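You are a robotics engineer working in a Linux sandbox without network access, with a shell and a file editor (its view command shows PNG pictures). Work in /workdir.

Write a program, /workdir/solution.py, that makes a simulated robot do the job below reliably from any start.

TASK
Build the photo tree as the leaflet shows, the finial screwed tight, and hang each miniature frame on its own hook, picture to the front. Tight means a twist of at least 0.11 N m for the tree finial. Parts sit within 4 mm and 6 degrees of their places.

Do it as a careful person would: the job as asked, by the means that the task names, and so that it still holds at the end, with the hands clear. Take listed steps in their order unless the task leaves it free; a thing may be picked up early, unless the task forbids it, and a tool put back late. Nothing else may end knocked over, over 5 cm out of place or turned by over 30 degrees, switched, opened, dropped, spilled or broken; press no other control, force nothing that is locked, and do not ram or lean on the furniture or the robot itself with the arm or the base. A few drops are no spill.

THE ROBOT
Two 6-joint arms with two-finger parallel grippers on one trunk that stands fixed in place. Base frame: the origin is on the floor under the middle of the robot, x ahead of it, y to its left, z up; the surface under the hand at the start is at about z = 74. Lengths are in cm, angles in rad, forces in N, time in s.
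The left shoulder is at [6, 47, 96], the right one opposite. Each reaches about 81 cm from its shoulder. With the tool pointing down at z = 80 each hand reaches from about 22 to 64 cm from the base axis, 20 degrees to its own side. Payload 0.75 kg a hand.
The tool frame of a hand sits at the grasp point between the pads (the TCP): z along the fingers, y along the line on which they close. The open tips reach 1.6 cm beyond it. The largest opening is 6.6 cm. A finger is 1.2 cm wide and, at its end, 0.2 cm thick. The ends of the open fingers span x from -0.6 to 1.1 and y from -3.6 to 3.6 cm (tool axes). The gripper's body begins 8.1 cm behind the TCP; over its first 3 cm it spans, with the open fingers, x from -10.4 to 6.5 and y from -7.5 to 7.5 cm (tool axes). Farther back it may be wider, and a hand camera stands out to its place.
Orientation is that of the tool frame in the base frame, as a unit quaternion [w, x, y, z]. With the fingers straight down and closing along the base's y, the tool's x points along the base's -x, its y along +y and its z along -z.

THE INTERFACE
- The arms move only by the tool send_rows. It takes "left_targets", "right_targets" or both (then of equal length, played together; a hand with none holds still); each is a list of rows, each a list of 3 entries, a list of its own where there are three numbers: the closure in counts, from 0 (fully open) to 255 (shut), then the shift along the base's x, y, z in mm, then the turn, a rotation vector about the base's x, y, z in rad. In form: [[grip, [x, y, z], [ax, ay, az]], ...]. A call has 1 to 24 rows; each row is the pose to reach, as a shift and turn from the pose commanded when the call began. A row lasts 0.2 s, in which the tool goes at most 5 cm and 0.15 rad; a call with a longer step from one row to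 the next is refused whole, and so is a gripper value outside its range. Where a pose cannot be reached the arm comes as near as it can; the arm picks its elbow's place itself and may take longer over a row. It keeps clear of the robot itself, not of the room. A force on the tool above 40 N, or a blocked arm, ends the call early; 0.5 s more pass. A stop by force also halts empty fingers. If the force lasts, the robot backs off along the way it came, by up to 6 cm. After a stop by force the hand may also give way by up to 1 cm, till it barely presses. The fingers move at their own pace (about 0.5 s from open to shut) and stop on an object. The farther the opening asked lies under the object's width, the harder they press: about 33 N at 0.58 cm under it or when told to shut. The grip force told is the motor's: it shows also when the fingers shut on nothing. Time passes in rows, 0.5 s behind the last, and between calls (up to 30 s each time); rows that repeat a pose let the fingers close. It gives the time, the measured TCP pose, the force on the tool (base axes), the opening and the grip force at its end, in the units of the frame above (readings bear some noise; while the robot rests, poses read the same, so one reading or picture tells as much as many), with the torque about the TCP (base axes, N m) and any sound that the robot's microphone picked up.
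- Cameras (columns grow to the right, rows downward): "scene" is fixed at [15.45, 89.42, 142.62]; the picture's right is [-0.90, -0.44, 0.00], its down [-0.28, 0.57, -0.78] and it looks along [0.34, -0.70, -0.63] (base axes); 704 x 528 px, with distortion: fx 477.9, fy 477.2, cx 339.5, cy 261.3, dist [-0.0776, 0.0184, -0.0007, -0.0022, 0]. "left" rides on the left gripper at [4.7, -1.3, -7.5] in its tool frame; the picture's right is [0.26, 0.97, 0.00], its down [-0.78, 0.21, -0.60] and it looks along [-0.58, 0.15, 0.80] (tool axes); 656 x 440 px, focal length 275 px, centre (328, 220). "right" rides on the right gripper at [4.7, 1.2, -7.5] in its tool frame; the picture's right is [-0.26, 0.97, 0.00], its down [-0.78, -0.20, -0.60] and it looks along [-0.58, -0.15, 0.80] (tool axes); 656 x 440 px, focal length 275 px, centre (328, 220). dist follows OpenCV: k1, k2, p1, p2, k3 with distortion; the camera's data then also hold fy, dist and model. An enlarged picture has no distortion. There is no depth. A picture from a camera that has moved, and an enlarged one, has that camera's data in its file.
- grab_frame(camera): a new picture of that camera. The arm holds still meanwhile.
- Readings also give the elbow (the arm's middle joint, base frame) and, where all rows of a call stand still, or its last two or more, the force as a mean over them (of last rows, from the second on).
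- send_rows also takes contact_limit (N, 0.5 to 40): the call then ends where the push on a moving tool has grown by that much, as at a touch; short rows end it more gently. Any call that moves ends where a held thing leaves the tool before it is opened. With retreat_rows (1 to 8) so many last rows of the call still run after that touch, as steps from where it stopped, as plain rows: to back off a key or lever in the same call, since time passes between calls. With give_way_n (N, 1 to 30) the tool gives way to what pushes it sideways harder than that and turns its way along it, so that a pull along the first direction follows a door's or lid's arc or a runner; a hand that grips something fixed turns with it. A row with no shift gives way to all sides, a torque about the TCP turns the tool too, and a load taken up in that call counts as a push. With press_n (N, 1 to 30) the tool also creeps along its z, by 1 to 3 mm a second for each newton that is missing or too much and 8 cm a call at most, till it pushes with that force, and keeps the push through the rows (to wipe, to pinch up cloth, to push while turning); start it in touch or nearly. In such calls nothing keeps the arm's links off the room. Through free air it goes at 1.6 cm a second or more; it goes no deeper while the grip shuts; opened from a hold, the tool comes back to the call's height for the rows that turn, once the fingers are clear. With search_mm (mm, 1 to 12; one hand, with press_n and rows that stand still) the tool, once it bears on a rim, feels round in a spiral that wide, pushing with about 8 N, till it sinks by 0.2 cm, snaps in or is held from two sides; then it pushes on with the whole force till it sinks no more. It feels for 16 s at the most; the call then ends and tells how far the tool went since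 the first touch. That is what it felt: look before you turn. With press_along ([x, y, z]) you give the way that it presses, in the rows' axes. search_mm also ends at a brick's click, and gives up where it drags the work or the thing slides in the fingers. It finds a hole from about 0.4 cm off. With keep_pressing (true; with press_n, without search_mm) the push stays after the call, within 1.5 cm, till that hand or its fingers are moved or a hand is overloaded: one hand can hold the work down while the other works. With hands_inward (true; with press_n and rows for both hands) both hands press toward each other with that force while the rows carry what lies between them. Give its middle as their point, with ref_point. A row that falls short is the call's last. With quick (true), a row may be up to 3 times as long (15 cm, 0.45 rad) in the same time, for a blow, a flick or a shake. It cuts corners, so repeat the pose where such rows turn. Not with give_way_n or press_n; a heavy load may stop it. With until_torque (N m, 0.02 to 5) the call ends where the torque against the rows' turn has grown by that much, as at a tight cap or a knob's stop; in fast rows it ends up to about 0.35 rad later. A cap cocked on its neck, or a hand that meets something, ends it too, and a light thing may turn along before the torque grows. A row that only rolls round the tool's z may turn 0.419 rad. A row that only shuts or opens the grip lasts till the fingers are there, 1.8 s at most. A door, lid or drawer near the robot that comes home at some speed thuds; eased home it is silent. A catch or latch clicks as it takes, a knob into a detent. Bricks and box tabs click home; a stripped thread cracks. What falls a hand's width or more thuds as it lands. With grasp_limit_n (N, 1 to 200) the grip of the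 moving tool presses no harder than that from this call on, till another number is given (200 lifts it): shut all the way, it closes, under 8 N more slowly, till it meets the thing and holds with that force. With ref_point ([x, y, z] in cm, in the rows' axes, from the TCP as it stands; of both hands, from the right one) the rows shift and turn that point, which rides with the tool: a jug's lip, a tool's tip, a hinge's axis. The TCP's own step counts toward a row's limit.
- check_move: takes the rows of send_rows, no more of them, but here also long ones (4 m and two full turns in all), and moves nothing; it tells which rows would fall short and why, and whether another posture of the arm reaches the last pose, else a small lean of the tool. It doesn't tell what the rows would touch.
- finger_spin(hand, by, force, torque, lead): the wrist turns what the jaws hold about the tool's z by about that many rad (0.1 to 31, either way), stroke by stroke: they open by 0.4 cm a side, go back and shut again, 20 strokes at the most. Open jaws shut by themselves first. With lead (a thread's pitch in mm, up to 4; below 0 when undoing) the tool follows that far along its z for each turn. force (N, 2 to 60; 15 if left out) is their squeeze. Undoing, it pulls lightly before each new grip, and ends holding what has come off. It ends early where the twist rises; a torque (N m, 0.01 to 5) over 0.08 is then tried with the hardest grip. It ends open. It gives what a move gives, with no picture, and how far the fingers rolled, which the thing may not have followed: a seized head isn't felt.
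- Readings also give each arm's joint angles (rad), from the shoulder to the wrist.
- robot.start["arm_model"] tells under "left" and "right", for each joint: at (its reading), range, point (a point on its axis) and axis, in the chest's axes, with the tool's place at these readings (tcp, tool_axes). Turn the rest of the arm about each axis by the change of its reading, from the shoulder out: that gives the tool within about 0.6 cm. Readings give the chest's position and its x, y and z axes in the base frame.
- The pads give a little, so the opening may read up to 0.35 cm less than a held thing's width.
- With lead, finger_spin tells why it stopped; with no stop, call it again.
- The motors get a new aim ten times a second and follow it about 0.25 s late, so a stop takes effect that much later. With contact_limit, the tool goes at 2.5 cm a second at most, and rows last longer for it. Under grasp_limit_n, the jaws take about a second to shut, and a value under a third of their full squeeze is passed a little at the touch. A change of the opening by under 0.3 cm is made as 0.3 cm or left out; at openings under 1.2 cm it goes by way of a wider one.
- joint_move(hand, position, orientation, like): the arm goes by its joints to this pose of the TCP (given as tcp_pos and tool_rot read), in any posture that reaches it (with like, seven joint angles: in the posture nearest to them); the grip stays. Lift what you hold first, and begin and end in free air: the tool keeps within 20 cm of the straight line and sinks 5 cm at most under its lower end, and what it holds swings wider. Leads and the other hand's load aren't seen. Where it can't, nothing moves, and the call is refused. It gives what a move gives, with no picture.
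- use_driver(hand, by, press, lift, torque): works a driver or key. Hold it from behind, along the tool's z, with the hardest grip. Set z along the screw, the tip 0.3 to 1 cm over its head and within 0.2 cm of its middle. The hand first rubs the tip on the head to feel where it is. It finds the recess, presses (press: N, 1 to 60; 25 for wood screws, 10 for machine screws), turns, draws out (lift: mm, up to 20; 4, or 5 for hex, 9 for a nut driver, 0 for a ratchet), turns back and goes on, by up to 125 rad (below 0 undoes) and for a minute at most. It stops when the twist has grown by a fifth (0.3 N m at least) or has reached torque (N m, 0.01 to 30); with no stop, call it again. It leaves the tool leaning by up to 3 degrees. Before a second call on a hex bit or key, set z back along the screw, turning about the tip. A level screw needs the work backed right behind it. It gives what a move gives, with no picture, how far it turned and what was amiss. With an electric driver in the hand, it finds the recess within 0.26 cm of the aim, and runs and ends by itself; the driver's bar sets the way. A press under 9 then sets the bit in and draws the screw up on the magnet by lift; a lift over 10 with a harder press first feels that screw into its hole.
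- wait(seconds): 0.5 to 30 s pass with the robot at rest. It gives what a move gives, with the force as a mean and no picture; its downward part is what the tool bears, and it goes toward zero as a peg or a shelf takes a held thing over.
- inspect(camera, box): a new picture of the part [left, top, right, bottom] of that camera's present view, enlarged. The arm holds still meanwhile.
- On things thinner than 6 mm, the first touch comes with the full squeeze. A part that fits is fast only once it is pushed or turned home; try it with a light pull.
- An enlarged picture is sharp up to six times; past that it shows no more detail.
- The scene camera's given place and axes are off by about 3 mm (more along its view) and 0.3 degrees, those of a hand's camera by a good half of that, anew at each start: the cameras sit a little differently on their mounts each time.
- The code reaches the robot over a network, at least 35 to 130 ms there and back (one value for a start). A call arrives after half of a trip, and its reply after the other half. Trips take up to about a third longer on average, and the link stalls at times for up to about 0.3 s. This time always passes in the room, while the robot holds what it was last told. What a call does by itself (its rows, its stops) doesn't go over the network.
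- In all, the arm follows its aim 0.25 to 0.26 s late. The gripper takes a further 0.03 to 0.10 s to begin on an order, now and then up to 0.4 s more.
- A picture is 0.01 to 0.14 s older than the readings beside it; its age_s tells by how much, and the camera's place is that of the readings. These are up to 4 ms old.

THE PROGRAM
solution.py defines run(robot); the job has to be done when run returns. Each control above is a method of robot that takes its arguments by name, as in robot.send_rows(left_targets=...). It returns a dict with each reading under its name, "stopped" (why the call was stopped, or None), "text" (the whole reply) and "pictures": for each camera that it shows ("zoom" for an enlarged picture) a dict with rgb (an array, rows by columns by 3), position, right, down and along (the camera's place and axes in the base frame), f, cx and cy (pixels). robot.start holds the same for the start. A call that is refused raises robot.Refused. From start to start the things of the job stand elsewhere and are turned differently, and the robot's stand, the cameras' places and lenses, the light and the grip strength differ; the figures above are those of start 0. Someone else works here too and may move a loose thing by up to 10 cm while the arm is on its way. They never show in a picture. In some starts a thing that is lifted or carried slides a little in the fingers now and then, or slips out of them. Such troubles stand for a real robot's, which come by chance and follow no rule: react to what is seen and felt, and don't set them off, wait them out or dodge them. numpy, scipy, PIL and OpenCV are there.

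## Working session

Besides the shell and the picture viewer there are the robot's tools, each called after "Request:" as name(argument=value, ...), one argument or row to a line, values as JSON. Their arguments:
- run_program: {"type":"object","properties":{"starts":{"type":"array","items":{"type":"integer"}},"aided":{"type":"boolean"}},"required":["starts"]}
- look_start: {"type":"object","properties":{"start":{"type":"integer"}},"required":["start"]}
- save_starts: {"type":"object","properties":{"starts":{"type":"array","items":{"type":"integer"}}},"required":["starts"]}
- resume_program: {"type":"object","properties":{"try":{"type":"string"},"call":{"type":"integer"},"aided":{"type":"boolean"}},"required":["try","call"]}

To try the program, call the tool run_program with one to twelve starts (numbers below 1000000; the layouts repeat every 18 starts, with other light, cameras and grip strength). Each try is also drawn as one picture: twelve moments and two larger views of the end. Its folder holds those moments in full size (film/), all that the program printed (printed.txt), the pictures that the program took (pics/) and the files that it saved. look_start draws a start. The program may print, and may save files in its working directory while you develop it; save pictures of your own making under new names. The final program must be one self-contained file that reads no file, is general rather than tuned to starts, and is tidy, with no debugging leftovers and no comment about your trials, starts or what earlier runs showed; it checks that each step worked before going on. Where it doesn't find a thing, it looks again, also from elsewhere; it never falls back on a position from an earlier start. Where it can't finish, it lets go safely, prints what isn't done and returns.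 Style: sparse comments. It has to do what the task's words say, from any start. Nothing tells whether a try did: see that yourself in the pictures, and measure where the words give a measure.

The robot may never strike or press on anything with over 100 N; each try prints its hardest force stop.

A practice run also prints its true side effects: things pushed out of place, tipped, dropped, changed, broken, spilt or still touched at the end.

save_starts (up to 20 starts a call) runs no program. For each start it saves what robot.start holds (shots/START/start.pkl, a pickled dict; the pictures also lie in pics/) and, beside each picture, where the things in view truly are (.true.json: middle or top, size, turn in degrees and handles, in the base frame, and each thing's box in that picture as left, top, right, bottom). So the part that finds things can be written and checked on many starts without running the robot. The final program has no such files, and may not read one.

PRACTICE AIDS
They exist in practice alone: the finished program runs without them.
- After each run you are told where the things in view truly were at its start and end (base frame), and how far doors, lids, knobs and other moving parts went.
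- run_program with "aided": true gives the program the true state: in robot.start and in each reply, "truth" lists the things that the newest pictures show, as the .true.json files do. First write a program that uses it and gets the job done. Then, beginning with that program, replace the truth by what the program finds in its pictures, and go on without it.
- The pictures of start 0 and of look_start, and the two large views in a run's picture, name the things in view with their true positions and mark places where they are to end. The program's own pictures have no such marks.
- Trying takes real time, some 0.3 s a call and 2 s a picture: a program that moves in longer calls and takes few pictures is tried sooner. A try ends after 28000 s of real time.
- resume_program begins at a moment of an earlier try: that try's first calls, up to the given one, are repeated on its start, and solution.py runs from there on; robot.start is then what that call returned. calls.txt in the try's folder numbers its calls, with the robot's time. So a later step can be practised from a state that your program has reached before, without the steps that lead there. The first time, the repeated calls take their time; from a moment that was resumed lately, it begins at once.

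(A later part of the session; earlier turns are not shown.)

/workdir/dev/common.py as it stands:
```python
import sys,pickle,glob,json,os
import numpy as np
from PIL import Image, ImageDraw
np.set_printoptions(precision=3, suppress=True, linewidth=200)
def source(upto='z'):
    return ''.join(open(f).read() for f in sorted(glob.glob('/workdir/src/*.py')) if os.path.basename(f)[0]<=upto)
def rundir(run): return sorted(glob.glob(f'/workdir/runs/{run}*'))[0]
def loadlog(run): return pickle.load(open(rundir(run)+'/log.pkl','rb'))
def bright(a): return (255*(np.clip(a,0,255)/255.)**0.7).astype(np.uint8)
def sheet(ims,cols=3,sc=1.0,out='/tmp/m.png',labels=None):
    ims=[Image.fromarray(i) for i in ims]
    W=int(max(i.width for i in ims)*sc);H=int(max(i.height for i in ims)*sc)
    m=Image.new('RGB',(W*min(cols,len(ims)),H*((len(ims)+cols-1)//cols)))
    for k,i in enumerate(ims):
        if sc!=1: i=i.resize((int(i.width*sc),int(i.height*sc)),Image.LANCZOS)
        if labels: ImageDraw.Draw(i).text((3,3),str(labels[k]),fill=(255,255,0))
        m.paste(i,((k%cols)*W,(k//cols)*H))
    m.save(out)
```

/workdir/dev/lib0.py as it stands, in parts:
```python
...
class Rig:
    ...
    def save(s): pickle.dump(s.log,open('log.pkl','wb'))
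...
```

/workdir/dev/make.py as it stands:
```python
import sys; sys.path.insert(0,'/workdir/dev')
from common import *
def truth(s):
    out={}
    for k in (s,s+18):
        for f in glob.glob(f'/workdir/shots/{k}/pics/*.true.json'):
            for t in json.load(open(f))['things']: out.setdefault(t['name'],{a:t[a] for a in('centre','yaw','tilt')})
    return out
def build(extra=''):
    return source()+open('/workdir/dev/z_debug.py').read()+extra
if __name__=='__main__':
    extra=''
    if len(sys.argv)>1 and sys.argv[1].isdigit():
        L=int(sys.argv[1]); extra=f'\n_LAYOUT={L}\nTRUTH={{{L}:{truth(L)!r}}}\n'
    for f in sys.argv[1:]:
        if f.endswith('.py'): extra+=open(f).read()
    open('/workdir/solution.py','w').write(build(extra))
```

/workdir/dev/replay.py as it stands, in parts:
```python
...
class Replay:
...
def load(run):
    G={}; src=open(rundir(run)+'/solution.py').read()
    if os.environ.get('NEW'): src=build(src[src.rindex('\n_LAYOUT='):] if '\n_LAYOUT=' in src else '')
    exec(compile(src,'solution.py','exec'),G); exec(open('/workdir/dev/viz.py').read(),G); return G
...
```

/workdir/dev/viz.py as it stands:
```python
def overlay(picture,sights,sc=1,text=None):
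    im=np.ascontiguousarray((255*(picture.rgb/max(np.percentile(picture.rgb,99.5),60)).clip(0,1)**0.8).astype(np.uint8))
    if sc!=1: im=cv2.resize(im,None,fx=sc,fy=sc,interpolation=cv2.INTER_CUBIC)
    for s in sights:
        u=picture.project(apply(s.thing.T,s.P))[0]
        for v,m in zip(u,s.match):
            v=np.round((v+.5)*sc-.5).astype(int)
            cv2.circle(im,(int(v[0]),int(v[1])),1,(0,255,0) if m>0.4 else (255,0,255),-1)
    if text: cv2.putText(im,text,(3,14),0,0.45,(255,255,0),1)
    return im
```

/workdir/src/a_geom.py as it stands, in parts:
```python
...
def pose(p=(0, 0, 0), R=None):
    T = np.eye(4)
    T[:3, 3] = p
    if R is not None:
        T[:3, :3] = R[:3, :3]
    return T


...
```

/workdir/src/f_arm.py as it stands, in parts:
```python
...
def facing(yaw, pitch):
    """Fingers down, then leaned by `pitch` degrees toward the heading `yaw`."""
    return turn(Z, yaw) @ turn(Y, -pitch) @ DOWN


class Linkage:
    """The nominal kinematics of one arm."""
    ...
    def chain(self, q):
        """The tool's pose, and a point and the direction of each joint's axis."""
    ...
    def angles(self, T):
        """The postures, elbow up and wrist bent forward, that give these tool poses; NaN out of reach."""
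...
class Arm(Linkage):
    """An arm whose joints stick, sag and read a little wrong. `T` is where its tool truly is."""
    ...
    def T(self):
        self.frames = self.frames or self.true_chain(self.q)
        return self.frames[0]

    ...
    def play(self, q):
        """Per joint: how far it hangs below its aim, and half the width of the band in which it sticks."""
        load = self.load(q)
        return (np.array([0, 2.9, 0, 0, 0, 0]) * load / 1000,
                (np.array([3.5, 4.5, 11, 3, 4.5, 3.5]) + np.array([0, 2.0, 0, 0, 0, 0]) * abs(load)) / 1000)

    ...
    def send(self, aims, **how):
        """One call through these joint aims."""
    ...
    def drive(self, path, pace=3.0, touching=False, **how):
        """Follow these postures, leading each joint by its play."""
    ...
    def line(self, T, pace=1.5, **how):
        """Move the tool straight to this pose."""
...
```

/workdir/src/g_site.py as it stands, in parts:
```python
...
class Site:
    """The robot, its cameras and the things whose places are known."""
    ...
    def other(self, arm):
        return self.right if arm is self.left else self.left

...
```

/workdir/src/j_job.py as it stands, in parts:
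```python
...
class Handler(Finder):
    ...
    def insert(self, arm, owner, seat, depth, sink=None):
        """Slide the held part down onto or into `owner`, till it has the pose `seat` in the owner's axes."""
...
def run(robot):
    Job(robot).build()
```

```bash
cd /workdir; cat > dev/x_servo.py <<'E'

def _run(robot):
    site=Site(robot); out=[]; rng=np.random.default_rng(1)
    for arm in site.arms:
        s=arm.side
        for p,yaw,pitch in (((36,3*s,100),-50*s,10),((34,30*s,97),0,35)):
            if abs(p[1])<10:
                o=site.other(arm); o.drive([o.angles(pose((21,44*o.side,106))@facing(0,0))])
            arm.drive([arm.angles(pose(p)@facing(yaw,pitch))]); arm.send([arm.aim()]*4)
            aim=arm.aim(); home=aim.copy(); out.append((arm.name,p,'start',aim.copy(),arm.q.copy(),arm.load(arm.q)))
            for i in range(45):
                scale=np.array([5,16,10,5,6,5])/1000*rng.choice([0.3,1,2])
                d=rng.normal(size=6)*scale-0.15*(aim-home); d=np.clip(d,-0.04,0.04)
                arm.slack=aim-arm.q+arm.play(arm.q)[0]
                aim=aim+d; arm.send([aim]); q1=arm.q.copy()
                qs=[q1]
                if i%3==0:
                    arm.send([aim]); qs.append(arm.q.copy())
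                arm.send([aim]*3); qs.append(arm.q.copy())
                out.append((arm.name,p,'step',aim.copy(),qs))
    _pk.dump(out,open('servo.pkl','wb'))
E
python3 dev/make.py dev/x_servo.py
```

```text
(no output)
```

Request:
run_program(
  starts=[4,10],
)

```text
start 4: the program ran to its end; ended at 451 s after 430 calls; force stops 0; side effects: none; picture: runs/010_start4/film.png
truly, at the start (base frame, cm): plain trunk piece middle [49.8, 17.4, 79.1], turned -96.0 degrees; long branch middle [41.1, 36.9, 77.5], turned -6.0 degrees; plain trunk piece middle [42.8, 18.1, 79.1], turned -96.0 degrees; middle branch middle [44.5, 30.6, 77.5], turned -6.0 degrees; threaded trunk piece middle [35.8, 18.7, 78.8], turned -96.0 degrees; short branch middle [48.4, 24.1, 77.5], turned -6.0 degrees; title plate middle [33.6, -40.5, 76.0], turned -86.0 degrees; red miniature frame middle [42.1, -39.9, 78.6], turned -86.0 degrees; blue miniature frame middle [50.0, -31.0, 78.6], turned -86.0 degrees; green miniature frame middle [42.7, -48.2, 78.6], turned -86.0 degrees; yellow miniature frame middle [50.6, -39.3, 78.6], turned -86.0 degrees; white miniature frame middle [51.1, -47.6, 78.6], turned -86.0 degrees; purple miniature frame middle [41.5, -31.6, 78.6], turned -86.0 degrees; tree finial middle [27.7, 21.8, 76.1], turned 52.0 degrees; tree foot middle [45.0, -8.0, 75.8], turned -90.0 degrees; miniature board middle [41.1, -40.0, 74.8], turned -86.0 degrees
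truly, at the end (base frame, cm): plain trunk piece middle [49.8, 17.4, 79.1], turned -96.0 degrees; long branch middle [41.1, 36.9, 77.5], turned -6.0 degrees; plain trunk piece middle [42.8, 18.1, 79.1], turned -96.0 degrees; middle branch middle [44.5, 30.6, 77.5], turned -6.0 degrees; threaded trunk piece middle [35.8, 18.7, 78.8], turned -96.0 degrees; short branch middle [48.4, 24.1, 77.5], turned -6.0 degrees; title plate middle [33.6, -40.5, 76.0], turned -86.0 degrees; red miniature frame middle [42.1, -39.9, 78.6], turned -86.0 degrees; blue miniature frame middle [50.0, -31.0, 78.6], turned -86.0 degrees; green miniature frame middle [42.7, -48.2, 78.6], turned -86.0 degrees; yellow miniature frame middle [50.6, -39.3, 78.6], turned -86.0 degrees; white miniature frame middle [51.1, -47.6, 78.6], turned -86.0 degrees; purple miniature frame middle [41.5, -31.6, 78.6], turned -86.0 degrees; tree finial middle [27.7, 21.8, 76.1], turned 52.0 degrees; miniature board middle [41.1, -40.0, 74.8], turned -86.0 degrees; tree foot middle [45.0, -8.0, 75.8], turned -90.0 degrees
calls 430 wall 194 cpu 1

start 10: the program ran to its end; ended at 411 s after 430 calls; force stops 0; side effects: none; picture: runs/010_start10/film.png
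truly, at the start (base frame, cm): plain trunk piece middle [55.8, 28.4, 79.1], turned -94.0 degrees; long branch middle [46.2, 50.2, 76.3], turned -33.0 degrees; plain trunk piece middle [48.8, 28.9, 79.1], turned -94.0 degrees; middle branch middle [38.2, 34.8, 76.3], turned 175.0 degrees; threaded trunk piece middle [41.8, 29.5, 78.8], turned -94.0 degrees; short branch middle [57.3, 22.4, 75.7], turned 169.0 degrees; title plate middle [36.6, -31.4, 76.0], turned -95.0 degrees; red miniature frame middle [45.0, -32.2, 78.6], turned -95.0 degrees; blue miniature frame middle [54.2, -24.7, 78.6], turned -95.0 degrees; green miniature frame middle [44.3, -40.5, 78.6], turned -95.0 degrees; yellow miniature frame middle [53.5, -32.9, 78.6], turned -95.0 degrees; white miniature frame middle [52.8, -41.2, 78.6], turned -95.0 degrees; purple miniature frame middle [45.8, -23.9, 78.6], turned -95.0 degrees; tree finial middle [36.2, 21.6, 75.5], turned 67.0 degrees; miniature board middle [44.0, -32.1, 74.8], turned -95.0 degrees; tree foot middle [50.0, 2.0, 75.8], turned -90.0 degrees
truly, at the end (base frame, cm): plain trunk piece middle [55.8, 28.4, 79.1], turned -94.0 degrees; long branch middle [46.2, 50.2, 76.3], turned -33.0 degrees; plain trunk piece middle [48.8, 28.9, 79.1], turned -94.0 degrees; middle branch middle [38.2, 34.8, 76.3], turned 175.0 degrees; threaded trunk piece middle [41.8, 29.5, 78.8], turned -94.0 degrees; short branch middle [57.3, 22.4, 75.7], turned 169.0 degrees; title plate middle [36.6, -31.4, 76.0], turned -95.0 degrees; red miniature frame middle [45.0, -32.2, 78.6], turned -95.0 degrees; blue miniature frame middle [54.2, -24.7, 78.6], turned -95.0 degrees; green miniature frame middle [44.3, -40.5, 78.6], turned -95.0 degrees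; yellow miniature frame middle [53.5, -32.9, 78.6], turned -95.0 degrees; white miniature frame middle [52.8, -41.2, 78.6], turned -95.0 degrees; purple miniature frame middle [45.8, -23.9, 78.6], turned -95.0 degrees; tree finial middle [36.2, 21.6, 75.5], turned 67.0 degrees; miniature board middle [44.0, -32.1, 74.8], turned -95.0 degrees; tree leaflet middle [72.1, -24.0, 87.3], turned -94.0 degrees
calls 430 wall 182 cpu 1
```

```bash
cd /workdir; cat > /tmp/t5.py <<'E'
import sys; sys.path.insert(0,'/workdir/dev')
from common import *
from scipy.optimize import least_squares
import cv2
np.set_printoptions(precision=1,suppress=True,linewidth=200,formatter={'float':lambda x:f'{x:5.1f}'})
img=np.full((8*190,6*230,3),255,np.uint8); row=0
for run in('010_start4','010_start10'):
    out=pickle.load(open(f'runs/{run}/servo.pkl','rb'))
    for k in range(4):
        blk=out[46*k:46*k+46]; aim=np.array([b[3] for b in blk])*1000; q=np.array([blk[0][4]]+[b[4][-1] for b in blk[1:]])*1000; q1=np.array([b[4][0] for b in blk[1:]])*1000
        late=q[1:]-q1; q2=np.array([b[4][2]-b[4][1] for b in blk[1:] if len(b[4])==3])*1000
        res=[]
        for j in range(6):
            def f(x): return np.clip(q[:-1,j],aim[1:,j]+x[0]-abs(x[1]),aim[1:,j]+x[0]+abs(x[1]))-q[1:,j]
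            o=np.mean(q[:,j]-aim[:,j]); r=least_squares(f,[o,1.5]); res.append((abs(r.x[1]),np.std(r.fun)))
            e=aim[:,j]-q[:,j]+r.x[0]; dq=np.diff(q[:,j]); x0,y0=j*230+115,row*190+95
            cv2.line(img,(x0-110,y0),(x0+110,y0),(200,200,200)); cv2.line(img,(x0,y0-90),(x0,y0+90),(200,200,200))
            sc=[5,2,3,5,5,5][j]
            for a,b in zip(aim[1:,j]+r.x[0]-q[:-1,j],dq): cv2.circle(img,(int(x0+a*sc),int(y0-b*sc)),2,(200,0,0),-1)
        row+=1; res=np.array(res)
        print(run[4:],blk[0][0][0],blk[0][1],'load',blk[0][5][1:3],'band',res[:,0],'res',res[:,1],'late',late.std(0),'later',q2.std(0))
Image.fromarray(img).save('/tmp/m.png')
E
python3 /tmp/t5.py
```

```text
start4 l (36, 3, 100) load [  8.2   4.0] band [  2.7  19.8   6.0   1.6   4.8   2.7] res [  0.9   1.4   3.8   2.1   3.6   2.1] late [  0.3   1.1   1.9   1.3   1.7   1.0] later [  0.2   0.5   0.8   0.2   0.2   0.5]
start4 l (34, 30, 97) load [  3.0   3.8] band [  2.2  12.5   6.8   2.9   4.0   1.6] res [  2.1   1.7   1.6   3.4   2.2   5.0] late [  0.8   1.4   1.2   1.0   1.1   1.8] later [  0.3   0.5   0.5   0.5   0.8   0.3]
start4 r (36, -3, 100) load [  8.1   4.0] band [  2.0  19.8   4.7   2.3   0.7   2.8] res [  1.5   2.0   4.1   2.1   3.6   2.4] late [  1.0   1.2   2.3   1.2   2.5   1.1] later [  0.7   0.3   1.9   0.2   2.2   0.1]
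start4 r (34, -30, 97) load [  3.1   3.8] band [  1.7  12.8   6.3   1.6   3.8   4.7] res [  2.4   1.2   2.0   3.9   2.3   5.5] late [  1.3   1.2   1.2   1.8   1.3   2.5] later [  0.3   0.4   0.5   0.4   0.4   0.2]
start10 l (36, 3, 100) load [  8.2   4.0] band [  2.0  17.7   4.0   1.9   2.7   2.8] res [  0.9   1.9   3.3   1.9   2.8   1.8] late [  0.6   0.9   2.0   1.1   1.6   0.9] later [  0.1   0.5   1.2   0.1   0.8   0.2]
start10 l (34, 30, 97) load [  3.1   3.8] band [  2.0  10.6   6.5   1.4   2.9   1.9] res [  1.6   1.8   2.4   3.1   2.1   4.7] late [  1.0   0.9   1.5   2.4   1.8   2.1] later [  0.3   0.5   0.5   0.6   0.5   0.9]
start10 r (36, -3, 100) load [  8.1   4.0] band [  2.6  20.3   5.5   2.5   2.7   3.5] res [  1.8   2.0   3.7   2.0   3.0   2.6] late [  0.9   1.5   1.6   1.0   2.1   0.5] later [  0.3   0.5   0.7   0.4   0.4   0.1]
start10 r (34, -30, 97) load [  3.1   3.8] band [  2.3  12.7   6.3   2.0   2.7   1.1] res [  2.4   1.6   1.9   3.7   2.3   4.2] late [  1.0   1.4   1.8   1.6   1.2   1.7] later [  0.2   0.5   0.7   0.5   0.6   0.4]
```

View /tmp/m.png

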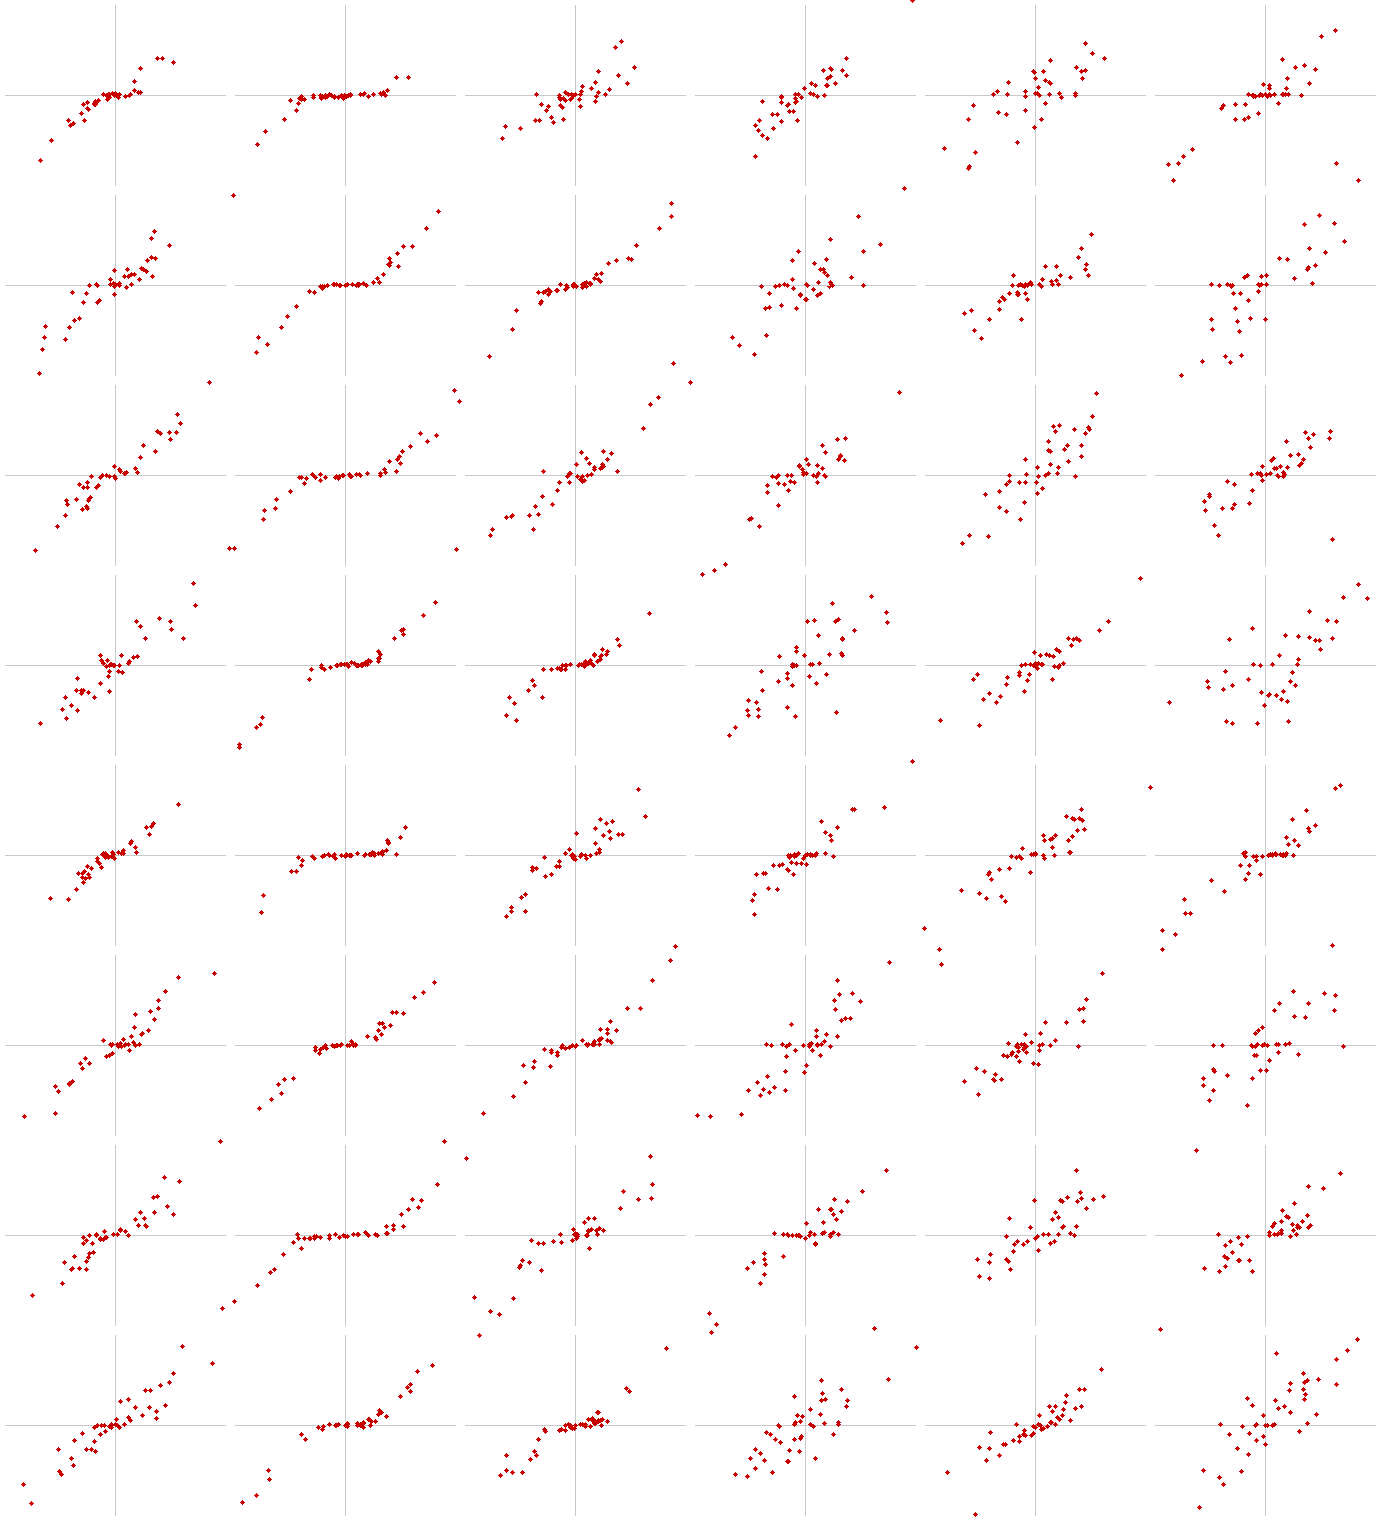

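```bash
cd /workdir; cat > /tmp/t6.py <<'E'
import sys; sys.path.insert(0,'/workdir/dev')
from replay import *
np.set_printoptions(precision=2,suppress=True,linewidth=200)
import cv2
img=np.full((4*240,6*230,3),255,np.uint8); row=0
for run in('010_start4',):
    G=load(run); Arm=G['Arm']; send=Arm.send; rec=[]
    np.set_printoptions(precision=2,suppress=True,linewidth=200)
    def spy(self,aims,**k):
        send(self,aims,**k); r=self.reply; T,P,A=self.chain(self.q); J=np.vstack([np.cross(A,T[:3,3]-P).T/100,A.T])
        F=np.r_[r.get(self.name+'_mean force',r[self.name+'_wrist_force']),r[self.name+'_ft_torque']]
        rec.append((self.name,len(aims),aims[-1].copy(),self.q.copy(),J.T@F,J))
    Arm.send=spy; R=Replay(run); G['_pk']=type('x',(),dict(dump=staticmethod(lambda *a:0))); os.chdir('/tmp'); G['_run'](G['_Rec'](R))
    S=[r for r in rec if r[1]==3]
    for k in range(4):
        b=S[45*k:45*k+45]; e=np.array([r[2]-r[3] for r in b])*1000; tau=np.array([r[4] for r in b]); res=[]; ks=[]
        for j in range(6):
            A=np.c_[e[:,j],np.ones(45)]; x=np.linalg.lstsq(A,tau[:,j],rcond=None)[0]; ks.append(x[0]*1000); res.append((tau[:,j]-A@x)/x[0])
            x0,y0=j*230+115,row*240+120
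            for a,t in zip(e[:,j]-e[:,j].mean(),(tau[:,j]-tau[:,j].mean())/tau[:,j].std()): cv2.circle(img,(int(x0+a*[12,4,8,8,8,8][j]),int(y0-t*45)),2,(200,0,0),-1)
        row+=1; res=np.array(res).T
        print('kp',np.array(ks),'res',res.std(0),'tau sd',tau.std(0),'tau max',abs(tau).max(0),'e sd',e.std(0))
Image.fromarray(img).save('/tmp/m.png')
E
python3 /tmp/t6.py
```

```text
kp [ -71.34  -35.09 -264.87  -21.78   27.91   -4.48] res [ 2.6  46.66  9.59  5.33 71.68  5.92] tau sd [0.25 1.7  2.98 0.13 2.   0.03] tau max [0.58 3.83 5.68 0.29 4.14 0.07] e sd [ 2.42 13.41  5.88  2.46  4.84  3.07]
kp [-128.34  -50.53 -382.76  -26.71  -10.65   -3.5 ] res [  4.22  17.37   2.42  12.74 110.57  17.42] tau sd [0.65 1.02 2.35 0.36 1.18 0.06] tau max [1.29 2.5  3.91 0.65 2.34 0.14] e sd [ 2.87 10.27  5.64  4.34  3.68  5.21]
kp [ -63.41  -39.26 -169.49   -8.66 -224.99   -5.11] res [ 2.57 41.23 17.52 13.85  9.51  5.95] tau sd [0.22 1.74 3.13 0.12 2.29 0.03] tau max [0.4  3.61 5.73 0.26 4.67 0.08] e sd [ 2.36 15.91  5.76  2.91  3.65  3.34]
kp [  44.94  -70.14 -321.08   10.81  -40.04   -2.61] res [11.71 11.17  3.34 29.29 24.49 18.19] tau sd [0.54 1.02 2.05 0.32 0.99 0.05] tau max [1.36 2.52 3.78 0.53 2.09 0.1 ] e sd [2.78 9.21 5.45 4.14 3.59 6.66]
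```

View /tmp/m.png

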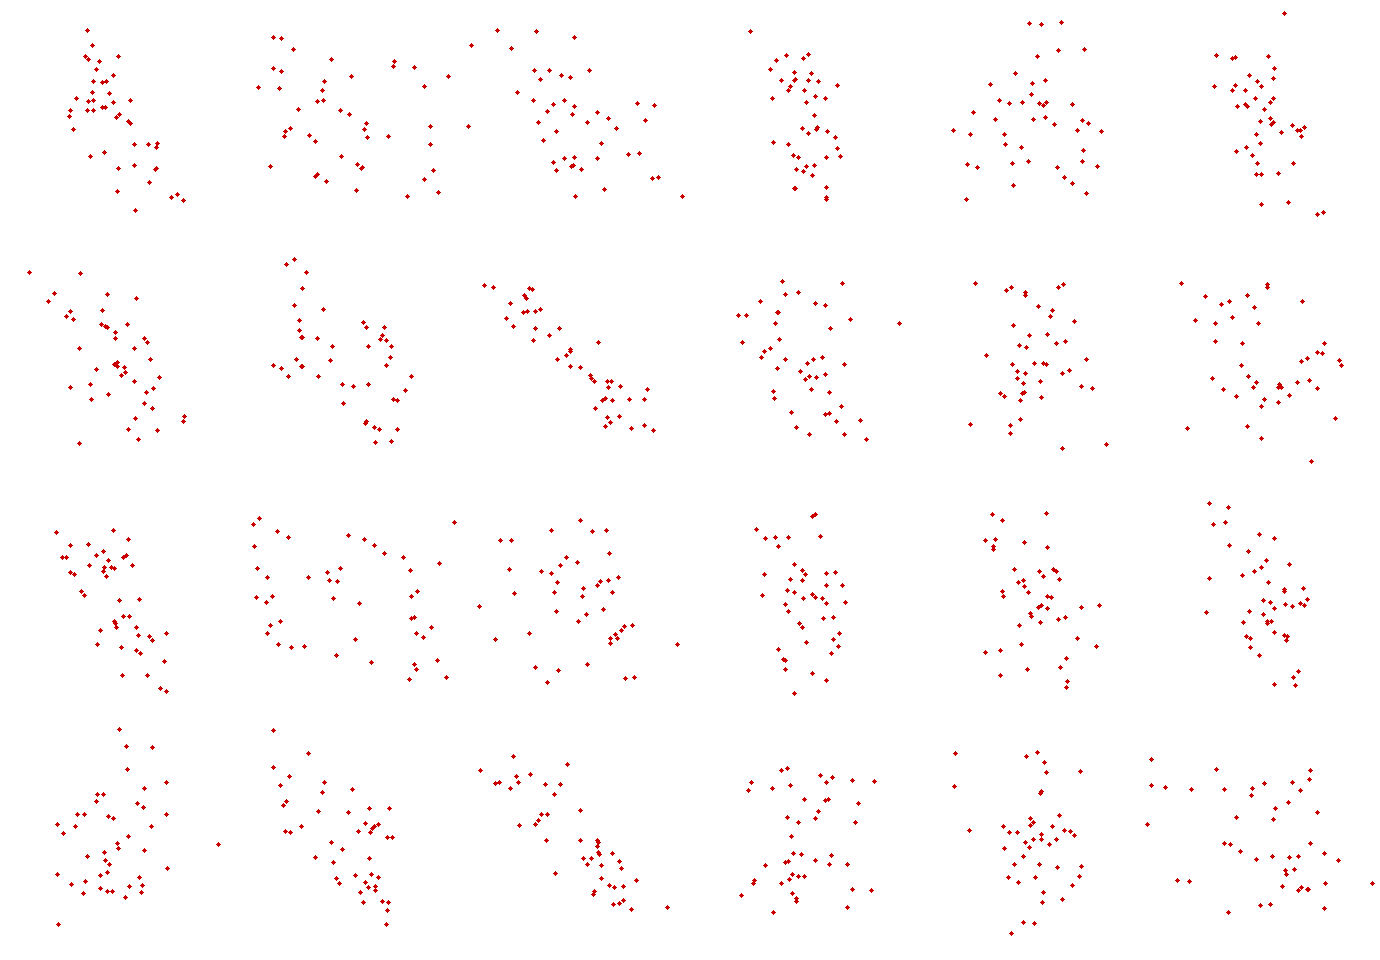

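```bash
cd /workdir; cat > /tmp/t7.py <<'E'
import sys; sys.path.insert(0,'/workdir/dev')
from common import *
exec(source('f'))
from scipy.optimize import least_squares
np.set_printoptions(precision=1,suppress=True,linewidth=200,formatter={'float':lambda x:f'{x:5.1f}'})
for k in (0,1):
    D=[]
    for run in('010_start4','010_start10'):
        out=pickle.load(open(f'runs/{run}/servo.pkl','rb'))
        blk=out[46*k:46*k+46]; aim=np.array([b[3] for b in blk])*1000; q=np.array([blk[0][4]]+[b[4][-1] for b in blk[1:]])*1000
        D.append((aim,q))
    L=Linkage(1); T,P,A=L.chain(q[0]/1000); J=np.vstack([np.cross(A,T[:3,3]-P).T/100,A.T]); print('q',q[0]/1000)
    for i in range(14,26): print('daim',D[0][0][i]-D[0][0][i-1],'dq',D[0][1][i]-D[0][1][i-1],'|',D[1][1][i]-D[1][1][i-1],'cart',J@(D[0][0][i]-D[0][0][i-1]))
E
python3 /tmp/t7.py
```

```text
q [  1.0   0.5   1.0  -0.0   1.4   0.1]
daim [  7.4 -25.0   0.3   5.5   8.8   9.9] dq [  5.3  -0.3  -1.7  -5.2  10.4  13.0] | [  5.7  -0.6  -0.3   0.3   7.1  13.3] cart [ -5.7  -0.6  12.9 -17.3  -3.0   2.5]
daim [ -1.0  -4.9  10.8 -11.1   1.0  -0.2] dq [  0.1  -0.8   1.0  -8.7   1.6   0.2] | [  0.6  -0.1  10.4  -6.8  -0.6  -0.1] cart [  0.8   3.6  -1.0  12.0  -5.3   0.9]
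daim [ -7.5   5.3  -7.9   6.2   1.0   3.0] dq [ -6.1  -0.9  -1.1   4.9   3.3   0.1] | [ -3.8  -1.6  -6.6  -0.3   3.2  -0.1] cart [  3.1   0.3  -0.3  -5.1   4.6  10.4]
daim [  1.4  -5.0  -4.7   3.6   1.4  -1.8] dq [ -1.0  -0.6  -3.5   2.2  -0.3   0.1] | [ -0.3   0.1  -3.8   9.0   4.0   0.3] cart [ -0.9  -1.2   4.2  -8.7  -1.9  -3.1]
daim [  1.3  -3.1   9.1   0.6   1.4  -4.1] dq [  0.1  -1.2   7.7   1.8  -6.5  -0.0] | [  0.4  -0.5   8.8  -0.0  -3.6  -0.3] cart [ -1.9   1.3  -1.4   6.2   4.0  -5.3]
daim [ -4.8  11.1  14.4  -7.3 -13.7   3.2] dq [ -1.9  -0.7   6.4  -0.2  -3.5   1.3] | [ -4.7  -0.8  11.1  -2.1  -7.7   0.0] cart [  3.5   2.0 -10.2  13.6   0.9   7.8]
daim [ 13.8 -17.3 -15.5   4.4  -1.9  -2.9] dq [  6.6  -0.2  -9.2   1.2   0.1  -4.5] | [ 10.1  -1.0  -4.1  -1.9  -2.7  -1.1] cart [ -5.3  -6.9  14.4 -30.9 -16.0 -16.8]
daim [  4.3 -11.6   4.9  -1.0  -6.7  -3.1] dq [  7.3  -2.7  -2.0  -3.4  -2.1  -0.3] | [  4.2  -8.3  -3.7   0.0  -3.4  -0.3] cart [ -1.8  -1.1   4.8 -10.2  -8.7  -7.5]
daim [ -6.4   3.2 -12.6  -4.6  13.2   0.3] dq [ -1.8  -2.1  -8.1  -2.0   6.9  -3.7] | [ -0.8  -2.0  -5.2  -2.9   3.8  -3.7] cart [  3.6   2.4   2.1   5.6  -1.7   6.9]
daim [  4.4 -10.9  -4.1   5.8   5.9 -11.1] dq [ -0.2 -12.4   0.3   1.9  -1.6  -2.7] | [  0.3  -8.1  -4.5   2.8   7.0  -5.1] cart [ -3.3  -1.3   6.9  -9.6  -1.6 -15.3]
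daim [  2.8  -5.2  -9.4  -3.8  -0.7  10.3] dq [  0.5  -4.1  -5.3   0.1   2.4   1.3] | [  1.4  -2.6 -14.3   0.3   3.0   2.2] cart [  0.4  -1.9   6.0 -11.8 -10.4   7.3]
daim [ -1.5  -5.2   2.5   2.6   1.3  -0.3] dq [  0.1  -7.7  -1.7   0.4   4.6  -1.8] | [  0.3  -8.1   0.0   0.1   0.2   0.0] cart [ -0.3   0.9   1.9  -2.6   1.3   1.2]
q [  0.8  -0.3   2.3  -0.6   0.8   1.2]
daim [ -2.1   3.1   0.7   2.3  -1.2  -1.7] dq [ -1.7   0.4   0.2   3.1  -1.9  -3.1] | [ -1.7  -0.4   1.3   0.1  -1.4  -1.8] cart [  0.1   0.4  -1.3   1.3   3.7   1.1]
daim [ -9.8  -5.9  -1.7  11.1   6.0 -10.5] dq [ -8.3  -0.2   0.5   6.8   3.7  -7.0] | [ -7.3  -0.5   2.1   1.6   1.0  -0.3] cart [  0.4   2.9   1.4  -1.9   4.2   9.2]
daim [  1.8   0.4  -0.3  -2.3  -4.9  -1.1] dq [  0.0  -0.1  -0.8   0.4   1.9  -1.7] | [  0.1  -0.1   0.1  -0.1   2.0  -0.1] cart [  0.3  -1.4   0.4  -1.6  -3.3  -6.3]
daim [  2.7 -26.8  15.4 -15.4  -7.8  -6.0] dq [  0.2 -15.9   8.5 -12.0  -5.8  -0.2] | [  1.7 -17.2  12.2 -14.0  -4.7  -0.1] cart [ -1.7   2.0   4.6  -1.0 -20.8 -18.4]
daim [ -2.4   7.6   1.0   1.2   2.1  -1.8] dq [ -0.1   0.1   7.1  -2.9  -2.9   0.0] | [  0.0  -0.6   5.0   0.1  -1.9  -4.9] cart [ -0.0   1.2  -2.9   8.0   7.7   2.6]
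daim [-11.1  16.0 -13.9  -1.1  -7.4   5.2] dq [-13.0  -0.5  -2.1   4.4 -10.8  -7.4] | [ -8.3   4.1  -7.3   0.3  -5.3   0.1] cart [  5.4  -1.3   0.2  -6.3  -2.1  10.9]
daim [ -1.6  15.8   1.4  -0.0   1.1  -1.8] dq [ -3.1   9.3  -1.7   4.9  -0.4  -6.9] | [ -3.8   9.8  -0.1  -0.3  -2.3  -2.1] cart [  0.0   0.8  -5.5  14.2  12.4   0.7]
daim [  5.3   3.9  -3.6   5.7  -3.0   0.9] dq [  3.3  10.1  -2.1  -4.7   0.1  12.1] | [  3.6   7.3  -1.1  10.1  -1.5  -3.0] cart [ -0.5  -3.1  -0.3  -6.1   2.8  -3.7]
daim [  3.7  -4.0   5.7   0.1   0.7  -1.7] dq [  3.2   0.5  -0.2   3.2   0.2  -4.7] | [ -0.1   0.0   0.1   0.0  -0.8   0.0] cart [ -1.9   0.3  -0.8   2.7   1.5  -4.6]
daim [  3.8  -0.2 -11.4  -5.8  -2.4  -3.8] dq [  2.7   0.2  -6.2  -0.2  -0.1  -9.4] | [  5.0  -0.3  -2.0 -10.2  -0.3   0.1] cart [  2.5  -3.6   4.6  -4.3 -12.8 -10.7]
daim [  7.2  12.9   4.9  -1.5   1.7   4.6] dq [  7.8   5.2   0.2  -4.6  -2.9   7.3] | [ 10.6   5.4  -0.0  -5.5  -0.3   8.3] cart [ -2.1  -0.7  -5.7  12.3  12.1  -3.2]
daim [ 20.6  26.3  -5.0   1.3  -4.7  -8.4] dq [ 17.8  28.2  -1.8   6.7  -2.0 -15.4] | [ 14.4  26.1  -2.3  12.9  -2.1 -21.0] cart [ -2.1  -7.9  -6.4  15.6  14.0 -29.4]
```

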